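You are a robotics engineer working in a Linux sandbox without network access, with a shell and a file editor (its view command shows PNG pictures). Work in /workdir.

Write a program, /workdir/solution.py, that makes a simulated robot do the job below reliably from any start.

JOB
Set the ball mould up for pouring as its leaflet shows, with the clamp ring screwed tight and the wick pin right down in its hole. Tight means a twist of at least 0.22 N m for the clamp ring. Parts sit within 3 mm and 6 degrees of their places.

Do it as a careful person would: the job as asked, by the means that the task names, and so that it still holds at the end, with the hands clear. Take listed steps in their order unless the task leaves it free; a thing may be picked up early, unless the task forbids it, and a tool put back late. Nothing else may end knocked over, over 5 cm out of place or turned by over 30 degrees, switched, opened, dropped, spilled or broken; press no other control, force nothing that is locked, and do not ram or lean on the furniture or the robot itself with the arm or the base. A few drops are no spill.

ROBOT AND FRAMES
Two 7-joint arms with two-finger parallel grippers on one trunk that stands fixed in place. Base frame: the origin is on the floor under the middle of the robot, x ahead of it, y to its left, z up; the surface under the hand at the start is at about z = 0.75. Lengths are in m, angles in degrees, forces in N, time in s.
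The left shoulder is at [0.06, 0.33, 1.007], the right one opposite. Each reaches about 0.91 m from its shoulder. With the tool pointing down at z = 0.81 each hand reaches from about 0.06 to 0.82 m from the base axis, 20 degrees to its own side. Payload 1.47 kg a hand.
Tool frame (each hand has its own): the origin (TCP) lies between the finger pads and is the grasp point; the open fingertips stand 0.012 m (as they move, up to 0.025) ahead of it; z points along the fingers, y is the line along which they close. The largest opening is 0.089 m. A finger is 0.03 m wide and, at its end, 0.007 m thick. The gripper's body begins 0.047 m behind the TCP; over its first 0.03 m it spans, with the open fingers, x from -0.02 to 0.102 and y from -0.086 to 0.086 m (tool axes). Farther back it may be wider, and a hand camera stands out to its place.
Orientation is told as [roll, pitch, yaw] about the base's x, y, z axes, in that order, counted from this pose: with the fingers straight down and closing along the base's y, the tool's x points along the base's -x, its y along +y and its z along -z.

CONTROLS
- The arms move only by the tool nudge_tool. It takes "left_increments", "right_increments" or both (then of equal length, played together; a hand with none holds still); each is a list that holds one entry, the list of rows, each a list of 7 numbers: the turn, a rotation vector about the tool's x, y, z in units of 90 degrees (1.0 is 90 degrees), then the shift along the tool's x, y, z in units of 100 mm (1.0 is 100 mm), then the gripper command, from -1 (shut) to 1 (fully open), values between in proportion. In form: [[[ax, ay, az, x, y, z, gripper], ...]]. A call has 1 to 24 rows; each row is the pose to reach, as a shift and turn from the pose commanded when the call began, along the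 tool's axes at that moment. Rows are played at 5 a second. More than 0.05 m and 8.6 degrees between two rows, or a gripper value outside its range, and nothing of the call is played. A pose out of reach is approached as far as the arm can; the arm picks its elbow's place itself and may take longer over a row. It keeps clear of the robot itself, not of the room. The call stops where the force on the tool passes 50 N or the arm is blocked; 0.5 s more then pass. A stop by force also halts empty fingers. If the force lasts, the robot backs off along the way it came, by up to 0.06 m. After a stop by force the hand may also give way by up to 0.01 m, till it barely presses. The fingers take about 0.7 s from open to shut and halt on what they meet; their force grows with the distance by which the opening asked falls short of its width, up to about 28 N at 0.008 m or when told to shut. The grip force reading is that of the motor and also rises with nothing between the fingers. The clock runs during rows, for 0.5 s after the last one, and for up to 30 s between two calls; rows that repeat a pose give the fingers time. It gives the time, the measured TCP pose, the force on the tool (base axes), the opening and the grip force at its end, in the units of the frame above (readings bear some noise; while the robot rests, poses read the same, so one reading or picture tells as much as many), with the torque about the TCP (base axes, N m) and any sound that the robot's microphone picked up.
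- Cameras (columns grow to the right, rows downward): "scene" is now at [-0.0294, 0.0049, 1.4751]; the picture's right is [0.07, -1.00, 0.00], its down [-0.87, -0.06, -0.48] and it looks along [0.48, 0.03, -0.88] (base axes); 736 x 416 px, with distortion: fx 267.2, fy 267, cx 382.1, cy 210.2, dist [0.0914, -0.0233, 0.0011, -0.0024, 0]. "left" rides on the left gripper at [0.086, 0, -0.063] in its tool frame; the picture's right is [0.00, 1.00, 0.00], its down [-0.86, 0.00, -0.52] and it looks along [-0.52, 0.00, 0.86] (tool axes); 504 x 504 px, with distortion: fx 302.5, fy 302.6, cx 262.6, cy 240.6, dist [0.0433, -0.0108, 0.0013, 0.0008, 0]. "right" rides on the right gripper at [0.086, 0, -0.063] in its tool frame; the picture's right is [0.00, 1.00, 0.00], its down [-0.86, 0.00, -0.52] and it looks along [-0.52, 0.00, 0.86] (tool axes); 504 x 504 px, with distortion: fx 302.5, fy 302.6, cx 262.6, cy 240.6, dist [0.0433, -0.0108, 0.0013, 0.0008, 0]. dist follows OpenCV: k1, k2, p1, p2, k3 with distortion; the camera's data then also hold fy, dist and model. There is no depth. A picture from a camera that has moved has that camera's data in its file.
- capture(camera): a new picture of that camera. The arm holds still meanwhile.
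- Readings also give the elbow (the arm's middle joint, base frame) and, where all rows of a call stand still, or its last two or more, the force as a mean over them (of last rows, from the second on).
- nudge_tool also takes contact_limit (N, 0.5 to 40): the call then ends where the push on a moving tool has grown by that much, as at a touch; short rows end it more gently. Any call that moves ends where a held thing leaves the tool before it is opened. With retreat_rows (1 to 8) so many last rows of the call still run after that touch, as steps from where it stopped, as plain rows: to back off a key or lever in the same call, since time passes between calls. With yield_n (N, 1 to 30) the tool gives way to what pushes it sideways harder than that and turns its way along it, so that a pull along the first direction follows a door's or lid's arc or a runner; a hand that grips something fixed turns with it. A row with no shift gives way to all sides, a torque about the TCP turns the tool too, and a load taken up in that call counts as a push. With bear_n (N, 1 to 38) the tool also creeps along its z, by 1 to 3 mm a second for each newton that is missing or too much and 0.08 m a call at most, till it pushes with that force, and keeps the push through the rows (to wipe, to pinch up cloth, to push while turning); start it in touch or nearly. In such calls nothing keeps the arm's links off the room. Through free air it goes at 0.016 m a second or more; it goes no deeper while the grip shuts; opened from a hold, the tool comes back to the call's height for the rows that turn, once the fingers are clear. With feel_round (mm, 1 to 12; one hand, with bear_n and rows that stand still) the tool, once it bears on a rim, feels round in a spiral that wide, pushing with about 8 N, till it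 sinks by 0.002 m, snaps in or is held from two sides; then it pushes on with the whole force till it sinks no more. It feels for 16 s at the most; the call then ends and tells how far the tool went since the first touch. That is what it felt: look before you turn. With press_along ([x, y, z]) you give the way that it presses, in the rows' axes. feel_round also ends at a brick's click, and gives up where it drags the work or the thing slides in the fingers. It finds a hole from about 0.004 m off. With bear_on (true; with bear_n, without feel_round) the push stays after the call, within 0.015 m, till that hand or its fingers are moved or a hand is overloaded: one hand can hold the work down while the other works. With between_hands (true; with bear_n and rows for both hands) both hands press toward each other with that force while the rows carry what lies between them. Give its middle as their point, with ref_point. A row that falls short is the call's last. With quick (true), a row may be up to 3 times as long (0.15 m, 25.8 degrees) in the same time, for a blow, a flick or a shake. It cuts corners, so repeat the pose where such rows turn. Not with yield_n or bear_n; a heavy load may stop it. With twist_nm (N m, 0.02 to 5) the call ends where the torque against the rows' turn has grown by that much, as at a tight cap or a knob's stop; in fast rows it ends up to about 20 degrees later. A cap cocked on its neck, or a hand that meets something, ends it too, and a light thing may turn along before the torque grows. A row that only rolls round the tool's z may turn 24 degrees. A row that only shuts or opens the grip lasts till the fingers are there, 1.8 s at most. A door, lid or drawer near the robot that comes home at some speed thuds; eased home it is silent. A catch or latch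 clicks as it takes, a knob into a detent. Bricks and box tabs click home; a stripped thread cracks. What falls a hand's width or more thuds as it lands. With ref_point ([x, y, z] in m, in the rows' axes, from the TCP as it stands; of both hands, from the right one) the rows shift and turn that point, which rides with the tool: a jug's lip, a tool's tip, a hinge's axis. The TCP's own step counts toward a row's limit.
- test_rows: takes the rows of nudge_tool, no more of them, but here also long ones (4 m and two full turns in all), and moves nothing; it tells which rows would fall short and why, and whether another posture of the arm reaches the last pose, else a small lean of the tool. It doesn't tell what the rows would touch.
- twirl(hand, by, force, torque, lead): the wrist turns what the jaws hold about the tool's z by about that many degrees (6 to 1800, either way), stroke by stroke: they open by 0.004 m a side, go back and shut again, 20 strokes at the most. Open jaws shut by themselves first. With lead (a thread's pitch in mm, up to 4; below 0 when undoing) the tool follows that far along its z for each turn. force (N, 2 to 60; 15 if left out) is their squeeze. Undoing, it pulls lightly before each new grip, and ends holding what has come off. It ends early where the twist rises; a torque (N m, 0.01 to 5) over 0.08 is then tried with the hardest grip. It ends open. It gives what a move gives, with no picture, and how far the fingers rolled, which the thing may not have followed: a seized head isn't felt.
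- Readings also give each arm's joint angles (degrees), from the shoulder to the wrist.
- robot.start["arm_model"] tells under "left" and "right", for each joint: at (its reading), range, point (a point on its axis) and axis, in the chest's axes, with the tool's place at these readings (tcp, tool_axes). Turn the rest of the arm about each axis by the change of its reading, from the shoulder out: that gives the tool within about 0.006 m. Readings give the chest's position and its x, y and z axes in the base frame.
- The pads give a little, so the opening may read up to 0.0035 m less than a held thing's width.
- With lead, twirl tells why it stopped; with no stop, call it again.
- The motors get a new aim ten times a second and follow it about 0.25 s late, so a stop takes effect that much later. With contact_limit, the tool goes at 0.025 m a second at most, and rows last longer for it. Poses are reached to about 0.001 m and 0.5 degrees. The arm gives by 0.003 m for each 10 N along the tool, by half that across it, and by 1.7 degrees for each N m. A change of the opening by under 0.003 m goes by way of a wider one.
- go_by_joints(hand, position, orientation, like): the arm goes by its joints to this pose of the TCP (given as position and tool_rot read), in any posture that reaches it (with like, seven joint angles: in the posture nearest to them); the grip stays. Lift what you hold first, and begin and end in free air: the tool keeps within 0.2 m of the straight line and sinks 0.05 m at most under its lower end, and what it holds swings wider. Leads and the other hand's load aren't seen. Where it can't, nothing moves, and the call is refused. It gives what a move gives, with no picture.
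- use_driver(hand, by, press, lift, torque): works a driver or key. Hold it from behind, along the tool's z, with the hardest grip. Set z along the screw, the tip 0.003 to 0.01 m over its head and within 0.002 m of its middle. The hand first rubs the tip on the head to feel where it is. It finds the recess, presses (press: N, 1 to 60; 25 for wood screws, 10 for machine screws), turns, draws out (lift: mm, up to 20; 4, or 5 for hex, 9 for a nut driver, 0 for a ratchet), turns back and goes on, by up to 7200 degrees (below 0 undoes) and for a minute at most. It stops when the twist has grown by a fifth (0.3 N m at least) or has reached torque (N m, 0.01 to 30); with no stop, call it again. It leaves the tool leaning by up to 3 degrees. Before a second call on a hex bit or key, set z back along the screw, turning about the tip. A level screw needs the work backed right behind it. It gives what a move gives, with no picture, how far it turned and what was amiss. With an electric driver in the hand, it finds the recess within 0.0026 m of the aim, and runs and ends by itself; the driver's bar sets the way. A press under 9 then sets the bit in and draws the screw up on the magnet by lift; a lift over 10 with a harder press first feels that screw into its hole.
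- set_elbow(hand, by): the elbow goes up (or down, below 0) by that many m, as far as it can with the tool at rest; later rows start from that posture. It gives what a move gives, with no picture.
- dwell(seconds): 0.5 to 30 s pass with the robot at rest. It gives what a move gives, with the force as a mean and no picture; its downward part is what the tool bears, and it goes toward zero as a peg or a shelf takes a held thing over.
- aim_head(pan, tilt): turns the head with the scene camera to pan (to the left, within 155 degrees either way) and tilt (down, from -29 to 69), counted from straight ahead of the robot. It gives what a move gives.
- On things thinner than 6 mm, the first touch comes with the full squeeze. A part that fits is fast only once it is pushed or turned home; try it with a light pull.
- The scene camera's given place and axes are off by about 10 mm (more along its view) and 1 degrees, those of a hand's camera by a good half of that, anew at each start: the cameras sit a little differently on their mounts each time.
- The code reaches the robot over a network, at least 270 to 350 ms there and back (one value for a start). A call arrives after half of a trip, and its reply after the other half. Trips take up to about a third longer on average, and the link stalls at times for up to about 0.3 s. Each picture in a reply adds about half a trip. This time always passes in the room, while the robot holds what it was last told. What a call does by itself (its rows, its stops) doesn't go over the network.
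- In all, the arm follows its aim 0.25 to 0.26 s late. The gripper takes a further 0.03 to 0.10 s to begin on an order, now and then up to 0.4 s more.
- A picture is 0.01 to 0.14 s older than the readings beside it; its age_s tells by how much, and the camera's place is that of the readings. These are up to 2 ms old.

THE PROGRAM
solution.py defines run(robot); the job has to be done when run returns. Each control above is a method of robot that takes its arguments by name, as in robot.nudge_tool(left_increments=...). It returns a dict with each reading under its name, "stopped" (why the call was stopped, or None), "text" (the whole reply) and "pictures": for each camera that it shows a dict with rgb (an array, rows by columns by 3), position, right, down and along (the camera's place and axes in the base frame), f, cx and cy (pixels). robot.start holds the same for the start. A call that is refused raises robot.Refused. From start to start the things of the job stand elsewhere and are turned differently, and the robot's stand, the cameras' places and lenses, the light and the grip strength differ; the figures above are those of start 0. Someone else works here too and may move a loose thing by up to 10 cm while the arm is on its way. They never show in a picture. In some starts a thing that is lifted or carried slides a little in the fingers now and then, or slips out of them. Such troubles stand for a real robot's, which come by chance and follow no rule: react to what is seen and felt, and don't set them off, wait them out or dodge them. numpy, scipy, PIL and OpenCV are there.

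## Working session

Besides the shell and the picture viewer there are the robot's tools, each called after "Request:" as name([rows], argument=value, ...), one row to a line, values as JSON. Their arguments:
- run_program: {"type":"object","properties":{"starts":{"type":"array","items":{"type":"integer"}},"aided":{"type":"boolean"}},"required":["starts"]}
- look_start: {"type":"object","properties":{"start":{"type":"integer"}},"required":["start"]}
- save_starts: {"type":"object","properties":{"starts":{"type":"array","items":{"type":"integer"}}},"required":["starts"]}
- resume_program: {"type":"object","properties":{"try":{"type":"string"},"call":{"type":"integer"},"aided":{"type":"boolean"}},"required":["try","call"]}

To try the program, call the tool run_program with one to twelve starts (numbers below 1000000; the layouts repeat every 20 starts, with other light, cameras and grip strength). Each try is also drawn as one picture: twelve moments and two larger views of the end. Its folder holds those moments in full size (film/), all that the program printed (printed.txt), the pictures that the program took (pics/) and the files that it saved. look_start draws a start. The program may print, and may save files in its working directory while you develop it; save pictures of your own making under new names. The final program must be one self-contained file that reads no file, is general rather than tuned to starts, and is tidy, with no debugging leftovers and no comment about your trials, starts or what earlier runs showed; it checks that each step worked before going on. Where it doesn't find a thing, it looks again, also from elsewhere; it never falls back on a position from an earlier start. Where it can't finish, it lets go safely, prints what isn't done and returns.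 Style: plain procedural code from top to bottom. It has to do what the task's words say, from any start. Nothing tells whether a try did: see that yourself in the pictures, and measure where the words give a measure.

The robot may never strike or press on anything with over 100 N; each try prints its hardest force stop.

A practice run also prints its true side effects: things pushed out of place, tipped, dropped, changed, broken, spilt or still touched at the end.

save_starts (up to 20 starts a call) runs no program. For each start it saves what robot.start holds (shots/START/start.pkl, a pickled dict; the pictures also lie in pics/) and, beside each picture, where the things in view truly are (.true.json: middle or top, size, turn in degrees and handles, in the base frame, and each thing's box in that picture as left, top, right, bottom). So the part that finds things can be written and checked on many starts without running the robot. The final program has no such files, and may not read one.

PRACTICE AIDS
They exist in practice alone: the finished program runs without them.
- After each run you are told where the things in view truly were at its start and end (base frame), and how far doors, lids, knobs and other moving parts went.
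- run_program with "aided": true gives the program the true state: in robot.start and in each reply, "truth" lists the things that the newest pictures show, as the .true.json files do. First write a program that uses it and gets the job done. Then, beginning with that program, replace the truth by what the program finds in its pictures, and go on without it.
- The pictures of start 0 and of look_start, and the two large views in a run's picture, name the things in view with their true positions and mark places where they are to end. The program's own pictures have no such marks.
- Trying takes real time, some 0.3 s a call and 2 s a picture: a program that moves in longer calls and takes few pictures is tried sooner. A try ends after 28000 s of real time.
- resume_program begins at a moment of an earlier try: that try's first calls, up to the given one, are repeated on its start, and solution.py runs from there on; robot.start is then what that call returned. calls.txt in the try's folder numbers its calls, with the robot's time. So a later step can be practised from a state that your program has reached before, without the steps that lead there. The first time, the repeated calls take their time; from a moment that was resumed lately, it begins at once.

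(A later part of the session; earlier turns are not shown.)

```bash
    """Fits the parts in their order. A part counts as fitted once it has been seen in its seat."""
    twisted = False
    for _ in range(40):
        if len(state['fitted']) == len(ORDER):
            return
        name = ORDER[len(state['fitted'])]
        if name not in state['parts']:
            search(name)
        thing = state['parts'][name]
        if not seated(thing):
            twisted = False
            if state['unchecked'] and off_stand(middle_of(thing)) > 0.05 and name not in ('lower', 'pin'):
                state['last'][state['fitted'].pop()] = state['middle']
                state['unchecked'] = False
            else:
                transfer(thing)
            continue
        del state['parts'][name]
        state['last'][name], state['unchecked'] = state['middle'], False
        if name != 'ring' or twisted and thing['at'][2] < TABLE + RING_DOWN + 0.002:
            state['fitted'].append(name)
        elif twisted:
            turn_ring(thing, -360)
            twisted = False
        else:
            twisted = turn_ring(thing, 1440)
    raise RuntimeError('too many attempts')


def run(robot):
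    state.update(robot=robot, reading=robot.start, grip={hand: OPEN for hand in SIDE}, parked=set(),
                 mount={hand: np.zeros(6) for hand in SIDE}, offset={hand: np.zeros(3) for hand in SIDE},
                 offsets={hand: [] for hand in SIDE}, middle=np.zeros(3), stand={}, leaflets=[], clutter=np.zeros((0, 3)),
                 parts={}, last={}, holders=[], failed=[], fitted=[], unchecked=False, load=None)
    try:
        survey()
        assemble()
    except RuntimeError as trouble:
        print(f'Stopped: {trouble}.')
    for hand in SIDE:
        park(hand)
    undone = [PARTS[name]['title'] for name in ORDER if name not in state['fitted']]
    print('Not fitted: ' + ', '.join(undone) if undone else 'The mould is set up.')
E
cat > dev.py <<'E'


# ---- dev layer
import pickle, time, sys, traceback
np.set_printoptions(suppress=True, linewidth=170, precision=1)
LOG, OUT = [], []
NM = {'lower': 'lower mould half', 'upper': 'upper mould half', 'seal': 'mould seal', 'ring': 'clamp ring', 'pin': 'wick pin'}
CUR = {'calls': 0, 'truth': {}}
def say(*a, loud=False):
    line = '%.0f #%d ' % (state['reading']['time_s'], CUR['calls']) + ' '.join(('%.2f' % v if isinstance(v, (float, np.floating)) else str(v)) for v in a)
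    OUT.append(line)
    if loud: print(line)
def tru(name):
    t = CUR['truth'].get(NM.get(name))
    return 'TRUE %s tilt %s' % (np.array(t['centre']) * 1e3, t['tilt']) if t else ''
def ctr(t):
    if not t: return 'NONE'
    n = 'pin' if t['name'] == 'head' else t['name']
    return '%s c%s tilt %.1f' % (t['name'], (t['at'] + t['axes'][:, 2] * PARTS[n]['height'] / 2) * 1e3, tilt_of(t))
def callers():
    return [f.name for f in traceback.extract_stack()[::-1] if f.name not in ('g', 'callers', 'watch', '<lambda>', '<listcomp>', 'call', 'play', 'follow', 'look')]
REL = {}
def watch(k, a, r):
    for t in r.get('truth') or []: CUR['truth'][t['name']] = t
    if not state['load'] or k != 'nudge_tool' or 'let_go' in callers():
        if not state['load']: REL.clear()
        return
    h = 'left' if 'left_increments' in a else 'right'
    for t in r.get('truth') or []:
        if t['name'] == NM[state['load']['name']]:
            ax = Rot.from_euler('xyz', r[h + '_tool_rot'], degrees=True).as_matrix() @ DOWN_POSE
            rel = (np.array(t['centre']) - r[h + '_position']) @ ax * 1e3
            if 'rel' in REL and np.linalg.norm(rel - REL['rel']) > 2.8:
                say('  REL', t['name'], REL['rel'], REL['tilt'], '->', rel, t['tilt'], 'w', r[h + '_gripper_width'] * 1e3, callers()[:3], loud=True)
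            REL.update(rel=rel, tilt=t['tilt'])
class Proxy:
    def __init__(self, robot): self._r = robot; self.start = robot.start; self.Refused = robot.Refused
    def __getattr__(self, k):
        f = getattr(self._r, k)
        def g(**a):
            CUR['calls'] += 1
            try: r = f(**a)
            except self.Refused as e:
                say('REFUSED', k, e, callers()[:3], loud=True); raise
            watch(k, a, r)
            h = a.get('hand') or ('left' if 'left_increments' in a else 'right')
            if k == 'capture':
                cam = a['camera']; p = r['pictures'][cam]
                LOG.append(dict(tag=' '.join(callers()[:2]), hand=cam, pic=dict(p), things=[], truth=r.get('truth'), load=state['load'], t=state['reading']['time_s'], fitted=list(state['fitted']),
                                reading={k: v for k, v in state['reading'].items() if k not in ('pictures', 'truth', 'text')}))
            elif k in ('twirl', 'go_by_joints') or 'feel_round' in a or r.get('stopped'):
                say('  ', k, 'feel' * ('feel_round' in a), h, callers()[:2], np.array(r[h + '_position']) * 1e3, r[h + '_tool_rot'], 'F', r[h + '_contact_force'], 'w', r[h + '_gripper_width'] * 1e3, '|', str(r['stopped'])[:150].split('; the commanded')[0].split('hand): ')[-1], r.get('fingers rolled', ''),
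                    np.round(r[h + '_joint angles']) if k == 'go_by_joints' else '', loud=bool(r['stopped']) and 'asked' not in r['stopped'] and 'sank' not in r['stopped'])
            return r
        return g
def wrap(name, after=None, before=None):
    f = globals()[name]
    def g(*a, **k):
        b = before(*a, **k) if before else None
        r = f(*a, **k)
        if after: after(r, b, *a, **k)
        return r
    globals()[name] = g
def a_look(r, b, hand):
    LOG[-1]['mount'] = state['mount'][hand]; LOG[-1]['pic']['tool'] = r['pic']['tool']
    if state['load']: LOG[-1]['things'] = [held(hand)]
def a_settle(r, b, thing, cams, reach):
    if 'find_upright' not in callers():
        LOG[-1]['things'] = [r[0]]; say('  settle', ctr(r[0]), r[1], tru(thing['name']))
def a_see(r, b, h, *a):
    if r: LOG[-1]['things'] = [held(h, r)]
    say('  see', ctr(r and held(h, r)), 'was', ctr(held(h)), tru(state['load']['name']), loud=not r or differs(r, state['load'], 0.004))
def a_examine(r, b, name, spot):
    for L in LOG[-3:]: L.update(things=[r] if r else [], name=name, spot=spot)
    say('  examine', spot[:2] * 1e3, ctr(r), tru(name), loud=not r or not seated(r))
wrap('look', a_look); wrap('settle', a_settle); wrap('see_load', a_see); wrap('examine', a_examine)
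for fn in ('find_upright', 'find_on_stand', 'find_any_way'):
    wrap(fn, lambda r, b, name, *a, fn=fn: say('    ' + fn, ctr(r[0]), r[1], tru(name)))
wrap('fit_in_hand', lambda r, b, *a: say('    in hand', ctr(r[0]), r[1]))
wrap('find_leaflets', lambda r, b, *a: say('  leaflets', [(l['at'][:2] * 1e3, round(math.degrees(math.atan2(l['axes'][1, 0], l['axes'][0, 0])))) for l in r]))
wrap('calibrate', lambda r, b, *a: say('  cal', r and (r[0] * 1e3, r[1]['at'] * 1e3, round(r[2], 2))))
wrap('choose_grasp', lambda r, b, t: say('GRASP', t['name'], r[0], Rot.from_matrix(r[1] @ DOWN_POSE).as_euler('xyz', degrees=True), r[2], loud=not r[2] or r[1][2, 2] > -0.995))
wrap('pick', lambda r, b, h, t, a: r or say('PICK FAILED', t['name'], loud=True))
wrap('head_upright', lambda r, b, h: say('  head upright', r, tru('pin'), loud=not r))
wrap('lower_in', lambda r, b, h: r or say('LOWER_IN FAILED', state['load']['name'], opening(h) * 1e3, loud=True))
wrap('set_down', lambda r, b, h: say('SET DOWN', ctr(held(h)), tru(state['load']['name']), state['reading'][h + '_tool_rot'], loud=True))
wrap('cross', lambda r, b, h, at, ax, s: (r and abs(joints(h)[0]) < 110) or say('  cross', r, h, callers()[1:4], at * 1e3, (tool(h)[0] - at) * 1e3, np.round(joints(h)), loud=not r))
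TROUBLE = None
_run = run
def run(robot):
    try:
        if TROUBLE: TROUBLE(robot)
        _run(Proxy(robot))
    except Exception:
        traceback.print_exc(file=sys.stdout)
    finally:
        pickle.dump(dict(log=LOG, state={k: v for k, v in state.items() if k not in ('robot', 'reading')}), open('log.pkl', 'wb'))
        open('trace.txt', 'w').write('\n'.join(OUT) + '\n')
E
echo 'cd /workdir/dev; cat vis.py find.py hand.py mot.py plan.py main.py dev.py $1 > ../solution.py; python3 -c "import ast;ast.parse(open(\"../solution.py\").read())"; python3 -m pyflakes ../solution.py 2>/dev/null | head' > mk.sh; sh mk.sh
cat > a1.py <<'E'
import sys,pickle,glob,time
from dbg import *
exec(open('find.py').read()); exec(open('hand.py').read())
np.set_printoptions(suppress=True,linewidth=170,precision=1)
NM = {'lower': 'lower mould half', 'upper': 'upper mould half', 'seal': 'mould seal', 'ring': 'clamp ring', 'pin': 'wick pin'}
print(cube(0.002,0.002).shape,np.unique(cube(0.002,0.002),axis=0).shape)
for run in sorted(glob.glob('../runs/01[012]_*/log.pkl')):
    d=pickle.load(open(run,'rb'))
    Ls=[L for L in d['log'] if L['load'] and L['load']['name']=='pin']
    for L in Ls:
        if 'funnel' in L['tag']:
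            cam=camera(L['pic'],L['mount']); at,frame,w=L['pic']['tool']; ld=L['load']
            t=thing_at('head',at+frame@ld['at'],frame@ld['axes'])
            p,s=fit_in_hand(cam,t,frame)
            print(run[8:19],int(L['t']),'%.1f %.2f'%(tilt_of(p),s),[x['tilt'] for x in L['truth'] if x['name']=='wick pin'])
for run,name,t0,t1 in (('010_start2','lower',138,144),('010_start2','lower',286,295),('010_start9','seal',168,175),('012_start18','upper',480,520),('012_start20','upper',405,423)):
    d=pickle.load(open(f'../runs/{run}/log.pkl','rb'))
    Ls=[L for L in d['log'] if t0<=L['t']<=t1]
    tr=[x for L in Ls for x in L['truth'] if x['name']==NM[name]][-1]
    spot=np.array(tr['centre'])+[0.01,-0.008,0]
    if run=='012_start20': spot=d['state']['middle']
    cams=best_views([camera(L['pic'],L['mount']) for L in Ls],spot,3); t=time.time()
    st=d['state']['stand'][Ls[0]['hand']]
    stack=[st]+[thing_at(n,st['at']+UP*PARTS[n]['seat']) for n in ('lower','seal','upper')[:('lower','seal','upper').index(name)]]
    p,m=find_any_way(name,cams,spot,stack)
    print(run,name,len(cams),(p['at']+p['axes'][:,2]*PARTS[name]['height']/2)*1e3,'%.0f %.2f'%(tilt_of(p),m),'true',tr['centre'],tr['tilt'],'%.0fs'%(time.time()-t))
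E
python3 a1.py
```

```text
(27, 3) (27, 3)
010_start3/ 444 0.6 0.80 [1]
010_start5/ 453 8.3 0.69 [1]
010_start7/ 397 0.7 0.74 [1]
010_start8/ 436 0.6 0.86 [1]
011_start11 430 0.7 0.46 [1]
011_start12 431 0.6 0.71 [1]
011_start13 425 8.6 0.53 [1]
011_start2/ 439 9.3 0.56 [2]
011_start6/ 456 6.1 0.90 [1]
011_start9/ 453 0.6 0.73 [1]
012_start14 655 0.6 0.59 [1]
012_start19 656 24.7 0.55 [16]
012_start19 689 0.6 1.00 [1]
012_start20 674 7.1 0.73 [1]
012_start23 637 0.6 0.76 [1]
012_start30 670 10.7 0.65 [1]
012_start30 703 0.6 0.62 [1]
010_start2 lower 1 [358.   47.4 834.9] 172 0.40 true [0.356, 0.015, 0.774] 79 6s
010_start2 lower 3 [462.3   4.6 807.7] 29 0.75 true [0.462, 0.005, 0.807] 29 17s
010_start9 seal 3 [449.3   8.9 817.9] 19 0.58 true [0.45, 0.009, 0.817] 22 11s
012_start18 upper 3 [668.7 -37.6 880.6] 102 0.30 true [0.62, -0.039, 0.771] 106 16s
012_start20 upper 2 [461.5  11.3 781.3] 175 0.77 true [0.29, -0.05, 0.774] 0 13s
```

```bash
cd /workdir/dev; ls; cat mk.sh; wc -l vis.py find.py hand.py mot.py plan.py main.py dev.py; cat vis.py
```

```text
a1.py
ba.py
dbg.py
dbgrun.py
dev.py
e1.py
e2.py
e3.py
e4.py
find.py
g1.py
geo.py
h1.py
hand.py
lib0.py
m1.py
main.py
mk.sh
mont.py
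mot.py
mounts.pkl
old
p1.py
p2.py
p3.py
plan.py
r1.py
show.py
t1.py
t2.py
t3.py
t4.py
t5.py
t6.py
t7.py
t8.py
vis.py
cd /workdir/dev; cat vis.py find.py hand.py mot.py plan.py main.py dev.py $1 > ../solution.py; python3 -c "import ast;ast.parse(open(\"../solution.py\").read())"; python3 -m pyflakes ../solution.py 2>/dev/null | head
  332 vis.py
  264 find.py
   67 hand.py
  113 mot.py
  173 plan.py
  432 main.py
   98 dev.py
 1479 total
import math
import cv2
import numpy as np
from scipy.optimize import least_squares
from scipy.spatial.transform import Rotation as Rot

TABLE = 0.75
UP = np.array([0.0, 0.0, 1.0])
DOWN_POSE = np.diag([-1.0, 1.0, -1.0])

SHAPES = {
    'stand': dict(
        body=[(0, 0), (45, 0), (45, 8), (26, 8), (26, 44), (25, 45), (23, 45), (23, 8), (0, 8)],
        rims=[(22.95, 44.9), (25.8, 8)],
        walls=[(25.8, 10, 25.8, 42)]),
    'lower': dict(
        body=[(0, 0), (20.5, 0), (22, 1.5), (22, 22), (26, 22), (26, 30), (22, 30), (22, 40), (21, 41),
              (19.3, 41), (17, 31), (10, 24), (0, 21)],
        rims=[(19.3, 40.7), (22.1, 39.9), (26.05, 29.9), (22.05, 29.9), (26, 21.8), (21.9, 1.5), (3.2, 21.4)],
        walls=[(26, 23, 26, 29), (22, 3, 22, 20), (22, 31, 22, 39)]),
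    'seal': dict(
        body=[(22.6, 0), (26, 0), (26, 5), (22.6, 5)],
        rims=[(25.95, 4.9), (22.6, 4.7), (25.9, 0.1), (22.6, 0)],
        walls=[(25.9, 1, 25.9, 4)]),
    'upper': dict(
        body=[(0, 0), (26, 0), (26, 8.5), (22, 8.5), (20.5, 15), (16.5, 22), (11.2, 26), (11.2, 41), (15, 48),
              (12.3, 48), (7.5, 40), (7.5, 20), (0, 20)],
        rims=[(15.05, 47.7), (12.35, 47.7), (26.1, 8.5), (22.2, 8.5), (26.05, -0.2), (11.3, 25.5)],
        walls=[(26, 1, 26, 7), (11.2, 27, 11.2, 40), (11.8, 42, 14.6, 47)]),
    'ring': dict(
        body=[(26.4, 0), (29.5, 0), (29.5, 35), (23, 35), (23, 32), (26.4, 32)],
        rims=[(23.05, 34.9), (29.25, 34.8), (29.3, 0), (26.4, 0.7)],
        walls=[(29.7, 2, 29.7, 33)]),
    'pin': dict(
        body=[(0, 0), (1.5, 0), (1.5, 82), (6, 82), (6, 98), (0, 98)],
        rims=[(5.8, 96.9), (5.8, 82.7)],
        walls=[(5.85, 84, 5.85, 96), (1.45, 2, 1.45, 80)]),
    'head': dict(
        body=[(0, 82), (6, 82), (6, 98), (0, 98)],
        rims=[(5.8, 96.9), (5.8, 82.7)],
        walls=[(5.85, 84, 5.85, 96)]),
    'rest': dict(
        body=[(0, 0), (32, 0), (32, 7.5), (24, 7.5), (24, 18), (20, 18), (20, 21.5), (0, 21.5)],
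        rims=[(31.75, 7.4), (31.9, 0), (19.7, 21.4)], walls=[]),
    'block': dict(body=[(0, 0), (28, 0), (28, 34), (0, 34)], rims=[], walls=[]),
}
PLATE, PLATE_TOP, BOLT_AT, BOLT_R, BOLT_TOP = 44.7, 7.2, 35.9, 3.8, 8.5
CELL = 0.25


def unit(v):
    return v / np.maximum(np.linalg.norm(v, axis=-1, keepdims=True), 1e-12)


def turn(vec):
    return Rot.from_rotvec(vec).as_matrix()


def swing(start, end):
    """The smallest turn that takes one direction to another."""
    return Rot.align_vectors([unit(end)], [start])[0].as_matrix()


def solid(name):
    shape = SHAPES[name]
    if 'raster' not in shape:
        img = np.zeros((480, 240), np.uint8)
        outline = np.array(shape['body'], float) / CELL + [0, 20]
        cv2.fillPoly(img, [np.round(outline).astype(np.int32)], 1)
        shape['raster'] = cv2.erode(img, np.ones((5, 5), np.uint8), borderType=cv2.BORDER_REPLICATE) > 0
    return shape['raster']


def camera(pic, mount=np.zeros(6)):
    u, _, vt = np.linalg.svd(np.stack([pic['right'], pic['down'], pic['along']], 1))
    axes = u @ vt
    return dict(pic=pic, at=np.asarray(pic['position']) + axes @ mount[:3], axes=axes @ turn(mount[3:]))


def project(cam, points):
    pic = cam['pic']
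    q = (np.asarray(points) - cam['at']) @ cam['axes']
    depth = np.maximum(q[..., 2], 1e-3)
    x, y = np.clip(q[..., 0] / depth, -1.9, 1.9), np.clip(q[..., 1] / depth, -1.9, 1.9)
    k1, k2, p1, p2, k3 = pic.get('dist', np.zeros(5))
    r2 = np.minimum(x * x + y * y, 3.0)
    k = 1 + r2 * (k1 + r2 * (k2 + r2 * k3))
    xd = x * k + 2 * p1 * x * y + p2 * (r2 + 2 * x * x)
    yd = y * k + p1 * (r2 + 2 * y * y) + 2 * p2 * x * y
    return np.stack([pic['f'] * xd + pic['cx'], pic.get('fy', pic['f']) * yd + pic['cy']], -1)


def sample(img, px):
    flat = px.reshape(-1, 2).astype(np.float32)
    count = len(flat)
    flat = np.concatenate([flat, np.zeros((-count % 500 + 500, 2), np.float32)]).reshape(-1, 500, 2)
    out = cv2.remap(img, flat, None, cv2.INTER_LINEAR)
    return out.reshape((-1,) + img.shape[2:])[:count].reshape(px.shape[:-1] + img.shape[2:])


def slopes(pic):
    if 'slopes' not in pic:
        img = cv2.GaussianBlur(pic['rgb'].astype(np.float32), (0, 0), 0.6)
        level = np.sqrt(cv2.GaussianBlur(img.mean(2), (0, 0), 5) / 100 + 0.1)[..., None]
        pic['slopes'] = [cv2.Scharr(img, -1, *d) / 32 / level for d in ((1, 0), (0, 1))]
    return pic['slopes']


def contrast(pic, px, normal):
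    gx, gy = slopes(pic)
    return np.linalg.norm(sample(gx, px) * normal[..., :1] + sample(gy, px) * normal[..., 1:], axis=-1)


def circle(r, z, count, x=0.0, y=0.0):
    a = np.arange(count) * 2 * np.pi / count
    return (np.stack([x + r * np.cos(a), y + r * np.sin(a), z + 0 * a], 1),
            np.stack([-np.sin(a), np.cos(a), 0 * a], 1))


def outline(thing, eye):
    """points and tangents in the thing's own frame"""
    shape = SHAPES[thing['name']]
    eye = (eye - thing['at']) @ thing['axes'] * 1000
    pieces = [circle(r, z, int(12 + 2.2 * r)) for r, z in shape['rims']]
    far, heading = math.hypot(eye[0], eye[1]), math.atan2(eye[1], eye[0])
    for r0, z0, r1, z1 in shape['walls']:
        s = (r1 - r0) / (z1 - z0)
        z = np.linspace(z0, z1, int(2 + (z1 - z0) / 1.5))
        r = r0 + s * (z - z0)
        c = (r + s * (eye[2] - z)) / max(far, 1e-6)
        z, r, c = z[abs(c) < 0.9], r[abs(c) < 0.9], c[abs(c) < 0.9]
        a = np.r_[heading + np.arccos(c), heading - np.arccos(c)]
        z, r = np.r_[z, z], np.r_[r, r]
        pieces.append((np.stack([r * np.cos(a), r * np.sin(a), z], 1),
                       np.stack([s * np.cos(a), s * np.sin(a), 1 + 0 * a], 1)))
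    if thing['name'] == 'stand':
        t = np.linspace(-0.93, 0.93, 24) * PLATE
        for k in range(4):
            quarter = turn(UP * k * np.pi / 2)
            near = (eye @ quarter)[0] > PLATE + 0.35 * eye[2]
            for z in (PLATE_TOP, 0.0) if near else (PLATE_TOP,):
                pieces.append((np.stack([PLATE + 0 * t, t, z + 0 * t], 1) @ quarter.T, np.tile(quarter[:, 1], (24, 1))))
            pieces.append(circle(BOLT_R, BOLT_TOP, 14, *(quarter @ [BOLT_AT, BOLT_AT, 0])[:2]))
    ids = np.concatenate([np.full(len(p), k) for k, (p, _) in enumerate(pieces)])
    return np.concatenate([p for p, _ in pieces]) / 1000, np.concatenate([t for _, t in pieces]), ids


def hidden(points, eye, things):
    path = points[:, None] + unit(eye - points)[:, None] * np.r_[1:12:0.7, 12:110:1.5][:, None] / 1000
    out = np.zeros(len(points), bool)
    for thing in things:
        q = (path - thing['at']) @ thing['axes'] * (1000 / CELL)
        col = np.minimum(np.hypot(q[..., 0], q[..., 1]) + 0.5, 239).astype(int)
        row = np.clip(q[..., 2] + 20.5, 0, 479).astype(int)
        out |= solid(thing['name'])[row, col].any(1)
    return out


def behind_fingers(cam, points):
    pic = cam['pic']
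    if 'tool' not in pic:
        return np.zeros(points.shape[:-1], bool)
    at, axes, width = pic['tool']
    eye, q = (cam['at'] - at) @ axes, (points - at) @ axes
    tip = 0.026 - 0.012 * (width / 0.089) ** 2
    out = np.zeros(points.shape[:-1], bool)
    for half, inner, outer, front in ((0.0165, width / 2 - 0.001, width / 2 + 0.011, tip),
                                      (0.018, width / 2 - 0.001, width / 2 + 0.03, tip - 0.02),
                                      (0.025, 0.0, 0.09, -0.04)):
        for side in (1, -1):
            way = (q - eye) * [1, side, 1] + 1e-9
            a = (np.array([-half, inner, -0.1]) - eye * [1, side, 1]) / way
            b = (np.array([half, outer, front]) - eye * [1, side, 1]) / way
            enter, leave = np.minimum(a, b).max(-1), np.maximum(a, b).min(-1)
            out |= (enter < leave) & (enter < 1) & (leave > 0)
    return out


def in_view(cam, points):
    px = project(cam, points)
    rows, cols = cam['pic']['rgb'].shape[:2]
    inside = (px > 4).all(-1) & (px[..., 0] < cols - 5) & (px[..., 1] < rows - 5)
    return inside & ((points - cam['at']) @ cam['axes'][:, 2] > 0.02) & ~behind_fingers(cam, points)


def visible_edges(cam, thing, others=()):
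    own, tangent, ids = outline(thing, cam['at'])
    points = thing['at'] + own @ thing['axes'].T
    keep = in_view(cam, points) & ~hidden(points, cam['at'], [thing, *others])
    own, points, tangent = own[keep], points[keep], tangent[keep] @ thing['axes'].T
    px = project(cam, points)
    along = unit(project(cam, points + tangent * 1e-4) - px)
    return own, px, np.stack([-along[:, 1], along[:, 0]], 1), ids[keep]


def snap(pic, px, normal, reach):
    steps = np.arange(-reach - 0.5, reach + 0.6, 0.5)
    c = contrast(pic, px[:, None] + normal[:, None] * steps[:, None], normal[:, None])
    mid = c[:, 1:-1]
    peak = (mid >= c[:, :-2]) & (mid > c[:, 2:])
    merit = peak * mid / (mid + 8) * np.exp(-0.5 * (steps[1:-1] / (0.8 * reach)) ** 2)
    k, i = merit.argmax(1), np.arange(len(px))
    at = px + normal * steps[k + 1][:, None]
    a, b, c = contrast(pic, at + normal * np.array([-0.8, 0, 0.8])[:, None, None], normal)
    shift = np.clip(0.4 * (c - a) / np.maximum(2 * b - a - c, 1e-3), -0.5, 0.5)
    weight = (merit[i, k] > 0) * np.clip((b - 2.5) / 10, 0, 1)
    return at + normal * shift[:, None], weight


def thing_at(name, at, axes=np.eye(3)):
    return dict(name=name, at=np.array(at, float), axes=axes)


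def moved(thing, x, frame=np.eye(3), pivot=0.0):
    spin = turn(frame @ x[3:6])
    arm = thing['axes'][:, 2] * pivot
    return thing_at(thing['name'], thing['at'] + frame @ x[:3] + arm - spin @ arm, spin @ thing['axes'])


def adjust(build, sigma, reaches, x=None):
    sigma = np.asarray(sigma, float)
    x = np.zeros(len(sigma)) if x is None else np.array(x, float)
    free = np.flatnonzero(sigma)
    for reach in reaches:
        views = build(x)
        edges = [visible_edges(*view) for view in views]
        snaps = [snap(cam['pic'], px, normal, reach) for (cam, *_), (_, px, normal, _) in zip(views, edges)]

        def misses(views):
            return np.concatenate([((project(cam, thing['at'] + own @ thing['axes'].T) - goal) * normal).sum(1)
                                   for (cam, thing, _), (own, _, normal, _), (goal, _) in zip(views, edges, snaps)])

        miss, weight = misses(views), np.concatenate([w for _, w in snaps])
        if len(miss) < 12:
            return x, 0.0
        slope = np.stack([(misses(build(x + np.eye(len(x))[k] * 1e-5)) - miss) / 1e-5 for k in free], 1)
        step = np.zeros(len(free))
        for spread in np.geomspace(reach, 0.35 * reach, 8):
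            w = weight / (1 + ((miss + slope @ step) / spread) ** 2)
            step = -np.linalg.solve(slope.T @ (slope * w[:, None]) + np.diag(sigma[free] ** -2.0),
                                    slope.T @ (w * miss) + x[free] / sigma[free] ** 2)
        x[free] += step
    return x, float(np.mean((abs(miss + slope @ step) < 0.7) * np.minimum(3 * weight, 1)))


def edge_field(pic, blur):
    """Each pixel's edge direction as a vector of twice its angle, near 1 long on a clear edge."""
    if ('field', blur) not in pic:
        gx, gy = slopes(pic)
        field = np.stack([(gx * gx - gy * gy).sum(-1), 2 * (gx * gy).sum(-1)], -1) / ((gx * gx + gy * gy).sum(-1)[..., None] + 60)
        pic['field', blur] = cv2.GaussianBlur(field, (0, 0), blur) if blur else field
    return pic['field', blur]


def edge_scores(thing, cams, shifts, others=(), blur=0):
    """For each shift of the thing: how well the pictures' edges run along its outline."""
    total, count = np.zeros(len(shifts)), 0
    for cam in cams:
        own, _, normal, _ = visible_edges(cam, thing, others)
        every = 1 + len(own) // (70 if blur else 220)
        own, (nx, ny) = own[::every], normal[::every].T
        field = sample(edge_field(cam['pic'], blur), project(cam, thing['at'] + own @ thing['axes'].T + shifts[:, None]))
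        total += field[..., 0] @ (nx * nx - ny * ny) + field[..., 1] @ (2 * nx * ny)
        count += len(own)
    return total / max(count, 30)


def lattice(reach, step, first=(1, 0, 0), second=(0, 1, 0)):
    t = np.arange(-round(reach / step), round(reach / step) + 1) * step
    return (t[:, None, None] * np.array(first) + t[None, :, None] * np.array(second)).reshape(-1, 3)


def locate(thing, cams, reach, others=(), sigma=(0.003, 0.003, 0, 0, 0, 0)):
    shifts = lattice(reach, min(max(reach / 10, 0.0006), 0.0015))
    start = thing_at(thing['name'], thing['at'] + shifts[edge_scores(thing, cams, shifts, others).argmax()], thing['axes'])
    x, support = adjust(lambda x: [(cam, moved(start, x), others) for cam in cams], sigma, (2.5, 1.5, 1.0))
    return moved(start, x), support


def colour(pic, kind):
    if 'colours' not in pic:
        img = cv2.GaussianBlur(pic['rgb'].astype(np.float32), (0, 0), 0.9) + 3
        r, g, b = np.moveaxis(img, -1, 0)
        cloth = (g > 1.06 * r) & (g > 1.03 * b) & (g > 35)
        table = np.median(img[cloth], 0) if cloth.sum() > 2000 else np.array([92, 120, 95.0])
        light, red, blue = g / table[1], 0.86 * r / g * table[1] / table[0], 0.79 * b / g * table[1] / table[2]
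        green = (red > 0.7) & (red < 0.95) & (blue > 0.66) & (blue < 0.88) & (light > 0.2)
        grey = ~green & (red > 0.85) & (red < 1.45) & (blue > 0.83) & (blue < 1.2)
        pic['colours'] = dict(
            table=green, metal=grey & (light > 0.3), paper=grey & (light > 0.7),
            black=(light < 0.3) & (red < 1.4) & (blue < 1.4) | grey & (light < 0.8) & (red < 1.08) & (blue > 0.92),
            blue=(blue > 1.15 * red) & (blue > 1.12), red=(red > 1.75) & (blue > 0.55),
            yellow=(blue < 0.48) & (red > 0.95) & (red < 2.5) & (light > 0.08),
            wood=(red > 1.08) & (red < 1.7) & (blue > 0.5) & (blue < 0.83))
    return pic['colours'][kind].astype(np.float32)


def stand_hull(stand):
    corners = [(x, y, z) for x in (-45, 45) for y in (-45, 45) for z in (1, 7)]
    return stand['at'] + np.concatenate([corners, circle(26, 44, 24)[0]]) @ stand['axes'].T / 1000


def calibrate(pics, guess):
    ways = circle(1, 0, 24)[0][:, :2]
    seen = []
    for pic in pics:
        cam = camera(pic)
        count, labels, stats, middles = cv2.connectedComponentsWithStats(colour(pic, 'blue').astype(np.uint8))
        expected = project(cam, stand_hull(thing_at('stand', guess)))
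        area = cv2.contourArea(cv2.convexHull(expected.astype(np.float32)))
        off = np.linalg.norm(middles - expected.mean(0), axis=1)
        fits = (stats[:, 4] > 0.5 * area) & (stats[:, 4] < 1.5 * area) & (off < 0.7 * math.sqrt(area))
        if fits.any():
            blob = np.argwhere(labels == np.where(fits, off, np.inf).argmin())[:, ::-1]
            seen.append((pic, (blob @ ways.T).max(0)))
    if len(seen) < 3:
        return None

    def stand_of(x):
        return thing_at('stand', guess + x[6:9], turn(UP * x[9]))

    def misses(x):
        hull = stand_hull(stand_of(x))
        return np.concatenate([(project(camera(pic, x[:6]), hull) @ ways.T).max(0) - reach for pic, reach in seen]
                              + [x[:9] / sigma[:9]])

    sigma = np.array([0.01, 0.01, 0.01, 0.008, 0.008, 0.008, 0.05, 0.05, 0.001, 1])
    x = min((least_squares(misses, np.eye(10)[9] * yaw, loss='soft_l1', x_scale=sigma) for yaw in (-0.5, 0, 0.5)),
            key=lambda fit: fit.cost).x
    sigma[8] = 0.0003
    x, support = adjust(lambda x: [(camera(pic, x[:6]), stand_of(x), ()) for pic, _ in seen], sigma, (2.5, 1.5, 1.5, 1.0), x)
    return x[:6], stand_of(x), support
```

```bash
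cd /workdir/dev; cat find.py
```

```text
MAP_CELL, MAP_SIZE = 0.004, 240
LEAFLET_WIDTH, LEAFLET_HEIGHT, LEAFLET_LEAN = 0.42, 0.265, math.radians(20)
SURE = 0.42

# Looks: colour, patches (radius, height in mm) that show it, middle and blob (radii) of the coloured area, the holder
# and the heights at which the foot rests. Grip: width, narrowest hold, and the heights above the foot of the fingertips
# (hold) and of the gripped band (pivot). Fit: the foot's height above the table where it meets its guide (entry) and
# where it sits (seat), and how far above the seat the fingers may have to let go (drop).
PARTS = {
    'lower': dict(title='lower mould half', colour='metal', patches=[(8, 30), (15, 38), (21, 40)], middle=0.03,
                  blob=(0.022,), rests=[0.0], width=0.052, narrow=0.044, hold=0.0235, pivot=0.027,
                  height=0.041, entry=0.045, seat=0.023, drop=0.004),
    'seal': dict(title='seal', colour='red', patches=[(24.3, 4)], middle=0.004, holder='rest',
                 blob=(0.028, 0.02), rests=[0.018, 0.0], width=0.052, narrow=0.052, hold=-0.007, pivot=0.0025,
                 height=0.005, entry=0.064, seat=0.053, drop=0.0105),
    'upper': dict(title='upper mould half', colour='metal', patches=[(24, 8), (13, 47), (9, 40)], middle=0.022,
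                  blob=(0.022,), rests=[0.0], width=0.030, narrow=0.030, hold=0.029, pivot=0.047,
                  height=0.048, entry=0.064, seat=0.058, drop=0.002),
    'ring': dict(title='clamp ring', colour='black', patches=[(26, 33), (28, 25)], middle=0.025,
                 blob=(0.031, 0.018), rests=[0.0], width=0.060, narrow=0.060, hold=0.014, pivot=0.024,
                 height=0.035, entry=0.067, seat=0.0425, drop=0.002),
    'pin': dict(title='wick pin', colour='yellow', patches=[(3, 87), (3, 94)], middle=0.09, holder='block',
                blob=(0.005,), rests=[0.008], width=0.012, narrow=0.012, hold=0.081, pivot=0.09,
                height=0.098, entry=0.06, seat=0.027, drop=0.01),
}


def map_points(middle, z):
    t = (np.arange(MAP_SIZE) - MAP_SIZE / 2) * MAP_CELL
    x, y = np.meshgrid(middle[0] + t, middle[1] + t, indexing='ij')
    return np.stack([x, y, z + 0 * x], -1)


def share(cams, kind, points):
    """For each point: the views that see this colour there, and the views that see it at all."""
    hits, views = np.zeros(points.shape[:-1], np.float32), np.zeros(points.shape[:-1], np.float32)
    for cam in cams:
        seen = in_view(cam, points)
        hits += seen * sample(colour(cam['pic'], kind), project(cam, points))
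        views += seen
    return hits, views


def fraction(cams, kind, points):
    hits, views = share(cams, kind, points)
    return hits / np.maximum(views, 1)


def disc(outer, inner=-1.0):
    t = np.arange(-math.ceil(outer / MAP_CELL), math.ceil(outer / MAP_CELL) + 1) * MAP_CELL
    r = np.hypot(t[:, None], t)
    kernel = ((r <= outer) & (r > inner)).astype(np.float32)
    return kernel / kernel.sum()


def spot_stand(cam):
    points = map_points([0.55, 0.0], TABLE + 0.02)
    blue, table = (fraction([cam], kind, points) > 0.5 for kind in ('blue', 'table'))
    count, labels, stats, _ = cv2.connectedComponentsWithStats(blue.astype(np.uint8))
    best, found = 0.5, None
    for k in range(1, count):
        area = stats[k, 4] * MAP_CELL ** 2
        if 0.004 < area < 0.016:
            blob = (labels == k).astype(np.uint8)
            around = cv2.dilate(blob, np.ones((11, 11), np.uint8)) > cv2.dilate(blob, np.ones((5, 5), np.uint8))
            merit = table[around].mean() * min(area / 0.007, 1)
            if merit > best:
                best, found = merit, points[blob > 0].mean(0) - UP * 0.02
    return found


def find_leaflets(cams, middle):
    points = map_points(middle, TABLE + 0.002)
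    table, paper = fraction(cams, 'table', points), fraction(cams, 'paper', points)
    t = np.arange(MAP_SIZE) - MAP_SIZE / 2
    leaflets = []
    for _ in range(2):
        best, found = 0.15, None
        for yaw in np.radians(np.arange(-90, 90, 1.5)):
            axes = turn(UP * yaw)
            cells = (t[:, None, None] * axes[:2, 0] + t[:, None] * axes[:2, 1] + MAP_SIZE / 2)[..., ::-1]
            near, far = sample(table, cells), sample(paper, cells)
            deep = cv2.blur(np.roll(far, -8, 0), (1, 13))
            edge = np.roll(near, 2, 0) * (far + np.roll(far, -1, 0)) / 2 * np.minimum(deep / 0.4, 1) - 0.3 * np.roll(far, 1, 0)
            merit = cv2.blur(edge, (round(LEAFLET_WIDTH / MAP_CELL), 1), borderType=cv2.BORDER_CONSTANT) * (t[:, None] > 0)
            if merit.max() > best:
                i, j = np.unravel_index(merit.argmax(), merit.shape)
                best, found = merit.max(), thing_at('leaflet', middle + axes @ [t[i] - 1, t[j], 0] * MAP_CELL, axes)
        if found is None:
            break
        leaflets.append(found)
        table[under_leaflet(found, points, 0.03)] = 0
    return leaflets


def under_leaflet(leaflet, points, margin):
    q = (points - leaflet['at']) @ leaflet['axes']
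    return (q[..., 0] > -margin) & (abs(q[..., 1]) < LEAFLET_WIDTH / 2 + margin)


def leaflet_points(leaflet):
    y, z = np.meshgrid(np.linspace(-0.5, 0.5, 29) * LEAFLET_WIDTH, np.linspace(0, LEAFLET_HEIGHT, 18))
    return leaflet['at'] + np.stack([z * math.tan(LEAFLET_LEAN), y, z], -1).reshape(-1, 3) @ leaflet['axes'].T


def map_table(cams, middle, leaflets, known):
    """Returns spots well inside the table's edge, and points that may belong to other things on it."""
    ground = map_points(middle, TABLE)
    hits, views = share(cams, 'table', ground)
    free = cv2.morphologyEx((hits > 0.6).astype(np.uint8), cv2.MORPH_OPEN, np.ones((2, 2), np.uint8))
    _, labels, stats, _ = cv2.connectedComponentsWithStats(free)
    top = np.argwhere(labels == 1 + stats[1:, 4].argmax())[:, ::-1].astype(np.int32)
    inside = cv2.distanceTransform(cv2.fillConvexPoly(np.zeros_like(free), cv2.convexHull(top), 1), cv2.DIST_L2, 3) * MAP_CELL
    for leaflet in leaflets:
        views[under_leaflet(leaflet, ground, 0.015)] = 0
    spots = ground[::5, ::5][((inside > 0.07) & (views > 0))[::5, ::5]]
    blocked = (inside > 0.014) & (free == 0) & (views > 0)
    for thing in known:
        blocked &= np.linalg.norm(ground[..., :2] - thing['at'][:2], axis=-1) > (0.07 if thing['name'] == 'stand' else 0.048)
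    blocked = cv2.morphologyEx(blocked.astype(np.uint8), cv2.MORPH_OPEN, np.ones((3, 3), np.uint8)) > 0
    points = ground[::2, ::2][blocked[::2, ::2]]
    cloud = [points + UP * 0.015]
    for z in (0.035, 0.06, 0.085, 0.11):
        points = points[share(cams, 'table', points + UP * z)[0] < 0.6]
        cloud.append(points + UP * z)
    return spots, np.concatenate(cloud)


def tilt_of(thing):
    return math.degrees(math.acos(np.clip(thing['axes'][2, 2], -1, 1)))


def middle_of(thing):
    return thing['at'] + thing['axes'][:, 2] * PARTS[thing['name']]['middle']


def body_points(thing):
    own = np.concatenate([circle(r, z, 12)[0] for r, z in SHAPES[thing['name']]['body']])
    return thing['at'] + own @ thing['axes'].T / 1000


def holder(thing):
    part = PARTS[thing['name']]
    on_it = 'holder' in part and abs(thing['at'][2] - TABLE - part['rests'][0]) < 0.004 and tilt_of(thing) < 8
    return [thing_at(part['holder'], [*thing['at'][:2], TABLE])] if on_it else []


def coloured(thing, cams):
    """How well the colours agree with the part being there, from 0 to 1."""
    part = PARTS[thing['name']]
    checks = [(part['colour'], part['patches'])]
    if thing['name'] == 'seal' and holder(thing):
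        checks.append(('wood', [(8, 2), (14, 2)]))
    agreement = 1.0
    for kind, patches in checks:
        points = np.concatenate([circle(r, z, 16)[0] for r, z in patches]) / 1000
        hits, views = share(cams, kind, thing['at'] + points @ thing['axes'].T)
        agreement *= min(2 * hits.sum() / max(views.sum(), 8), 1.0)
    return agreement


def best_views(cams, point, count):
    around = point + circle(0.03, 0, 8)[0]
    merit = [in_view(cam, around).mean() * unit(cam['at'] - point)[2] ** 2 / np.linalg.norm(cam['at'] - point) ** 0.5
             * (in_view(cam, around).mean() > 0.6) for cam in cams]
    return [cams[k] for k in np.argsort(merit)[::-1][:count] if merit[k] > 0]


def settle(thing, cams, reach):
    """Finds a part again that may be this far to the side of where it is taken to be."""
    lean = 0.01 * (thing['name'] == 'pin' and bool(holder(thing)))
    return locate(thing, cams, reach, holder(thing), (0.003, 0.003, 0, lean, lean, 0))


def blobs(name, cams, middle, height, taken, leaflets):
    """Spots at this height that have the part's colour and size, each with its merit."""
    part, points = PARTS[name], map_points(middle, TABLE + height)
    tint = fraction(cams, part['colour'], points)
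    beside = cv2.filter2D(fraction(cams, 'table', map_points(middle, TABLE)), -1, disc(0.075, 0.05))
    blob = cv2.filter2D(tint, -1, disc(*part['blob'])) - cv2.filter2D(tint, -1, disc(0.065, 0.045))
    blob *= np.clip(beside / 0.4, 0, 1) ** 2
    for leaflet in leaflets:
        blob[under_leaflet(leaflet, points, 0.0)] *= 0.3
    for spot in taken:
        blob[np.linalg.norm(points[..., :2] - spot[:2], axis=-1) < 0.036] = 0
    found = []
    while blob.max() > 0.08 and len(found) < 6:
        spot = points[np.unravel_index(blob.argmax(), blob.shape)]
        found.append((blob.max(), spot))
        blob[np.linalg.norm(points - spot, axis=-1) < 0.035] = 0
    return found


def find_upright(name, cams, middle, taken, leaflets):
    """The part standing on the table or on its holder, with its merit."""
    part, shifts, tried = PARTS[name], lattice(0.02, 0.002), []
    for rest in part['rests']:
        for _, spot in blobs(name, cams, middle, rest + part['middle'], taken, leaflets):
            views, thing = best_views(cams, spot, 3), thing_at(name, spot - UP * part['middle'])
            if views:
                scores = edge_scores(thing, views, shifts, holder(thing))
                thing['at'] += shifts[scores.argmax()]
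                tried.append((scores.max() * coloured(thing, views), thing, views))
    best, found = 0.0, None
    for _, thing, views in sorted(tried, key=lambda entry: -entry[0])[:3]:
        thing, support = settle(thing, views, 0.002)
        if support * coloured(thing, views) > best:
            best, found = support * coloured(thing, views), thing
    return found, best


def refine(guess, cams, others):
    """Fits a part's place and tilt to the views; returns it with its merit."""
    name = 'pin' if guess['name'] == 'head' else guess['name']
    frame, pivot = guess['axes'], PARTS[name]['middle']
    x, support = adjust(lambda x: [(cam, moved(guess, x, frame, pivot), others) for cam in cams],
                        (0.001, 0.001, 0.002, 0.03, 0.03, 0), (2.5, 1.5, 1.0))
    thing = dict(moved(guess, x, frame, pivot), name=name)
    return thing, support * coloured(thing, cams)


def find_on_stand(name, cams, stack):
    """The part upright on the stand, at its seat or above it, with its merit."""
    guess = thing_at('head' if name == 'pin' else name, stack[0]['at'] + UP * PARTS[name]['seat'])
    shifts = lattice(0.009 if name == 'pin' else 0.003, 0.001)
    shifts = (shifts + np.arange(-0.008 if name == 'ring' else -0.002, 0.0241, 0.001)[:, None, None] * UP).reshape(-1, 3)
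    guess['at'] += shifts[edge_scores(guess, cams, shifts, stack).argmax()]
    return refine(guess, cams, stack)


def cube(reach, step):
    return (lattice(reach, step) + lattice(reach, step, UP, (0, 0, 0))[::round(2 * reach / step) + 1, None]).reshape(-1, 3)


def find_any_way(name, cams, spot, others):
    """The part near this spot, however it lies or leans, with its merit."""
    part, thin = PARTS[name], name == 'pin'
    points = (lattice(0.04, 0.004) + np.arange(0.002, 0.15, 0.004)[:, None, None] * UP).reshape(-1, 3) + [*spot[:2], TABLE]
    tint = np.ones(len(points))
    for cam in cams:
        spread = 0.8 * part['blob'][0] * cam['pic']['f'] / np.linalg.norm(cam['at'] - spot)
        tint *= sample(cv2.GaussianBlur(colour(cam['pic'], part['colour']), (0, 0), spread), project(cam, points)) + 0.02
    points = points[np.argsort(-tint)[:100 if thin else 700]]
    step, tried = math.radians(7 if thin else 14), []
    for tilt in np.arange(0, math.pi / (1 + (name == 'seal')) + 0.1, step):
        for heading in np.linspace(0, 2 * math.pi, max(round(2 * math.pi * math.sin(tilt) / step), 1), endpoint=False):
            axes = Rot.from_euler('yz', [tilt, heading]).as_matrix()
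            thing = thing_at(name, points[0] - axes[:, 2] * part['middle'], axes)
            shifts = points - points[0]
            shifts = shifts[body_points(thing)[:, 2].min() + shifts[:, 2] > TABLE - (0.009 if thin else 0.005)]
            if len(shifts):
                scores = edge_scores(thing, cams, shifts, blur=2.5)
                tried.append((scores.max(), dict(thing, at=thing['at'] + shifts[scores.argmax()])))
    for keep, angle, shifts, blur in ((16, step / 2, cube(0.004, 0.002), 1.2), (8, step / 4, cube(0.002, 0.001), 0.6),
                                      (5, step / 8, cube(0.001, 0.001), 0)):
        guesses, tried = sorted(tried, key=lambda entry: -entry[0])[:keep], []
        for _, guess in guesses:
            turned = [moved(guess, np.r_[0, 0, 0, spin], guess['axes'], part['middle']) for spin in lattice(angle, angle)]
            scores = np.array([edge_scores(thing, cams, shifts, others, blur) for thing in turned])
            i, k = np.unravel_index(scores.argmax(), scores.shape)
            tried.append((scores.max(), dict(turned[i], at=turned[i]['at'] + shifts[k])))
    return max([refine(guess, cams, others) for _, guess in tried], key=lambda entry: entry[1], default=(None, 0.0))
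```

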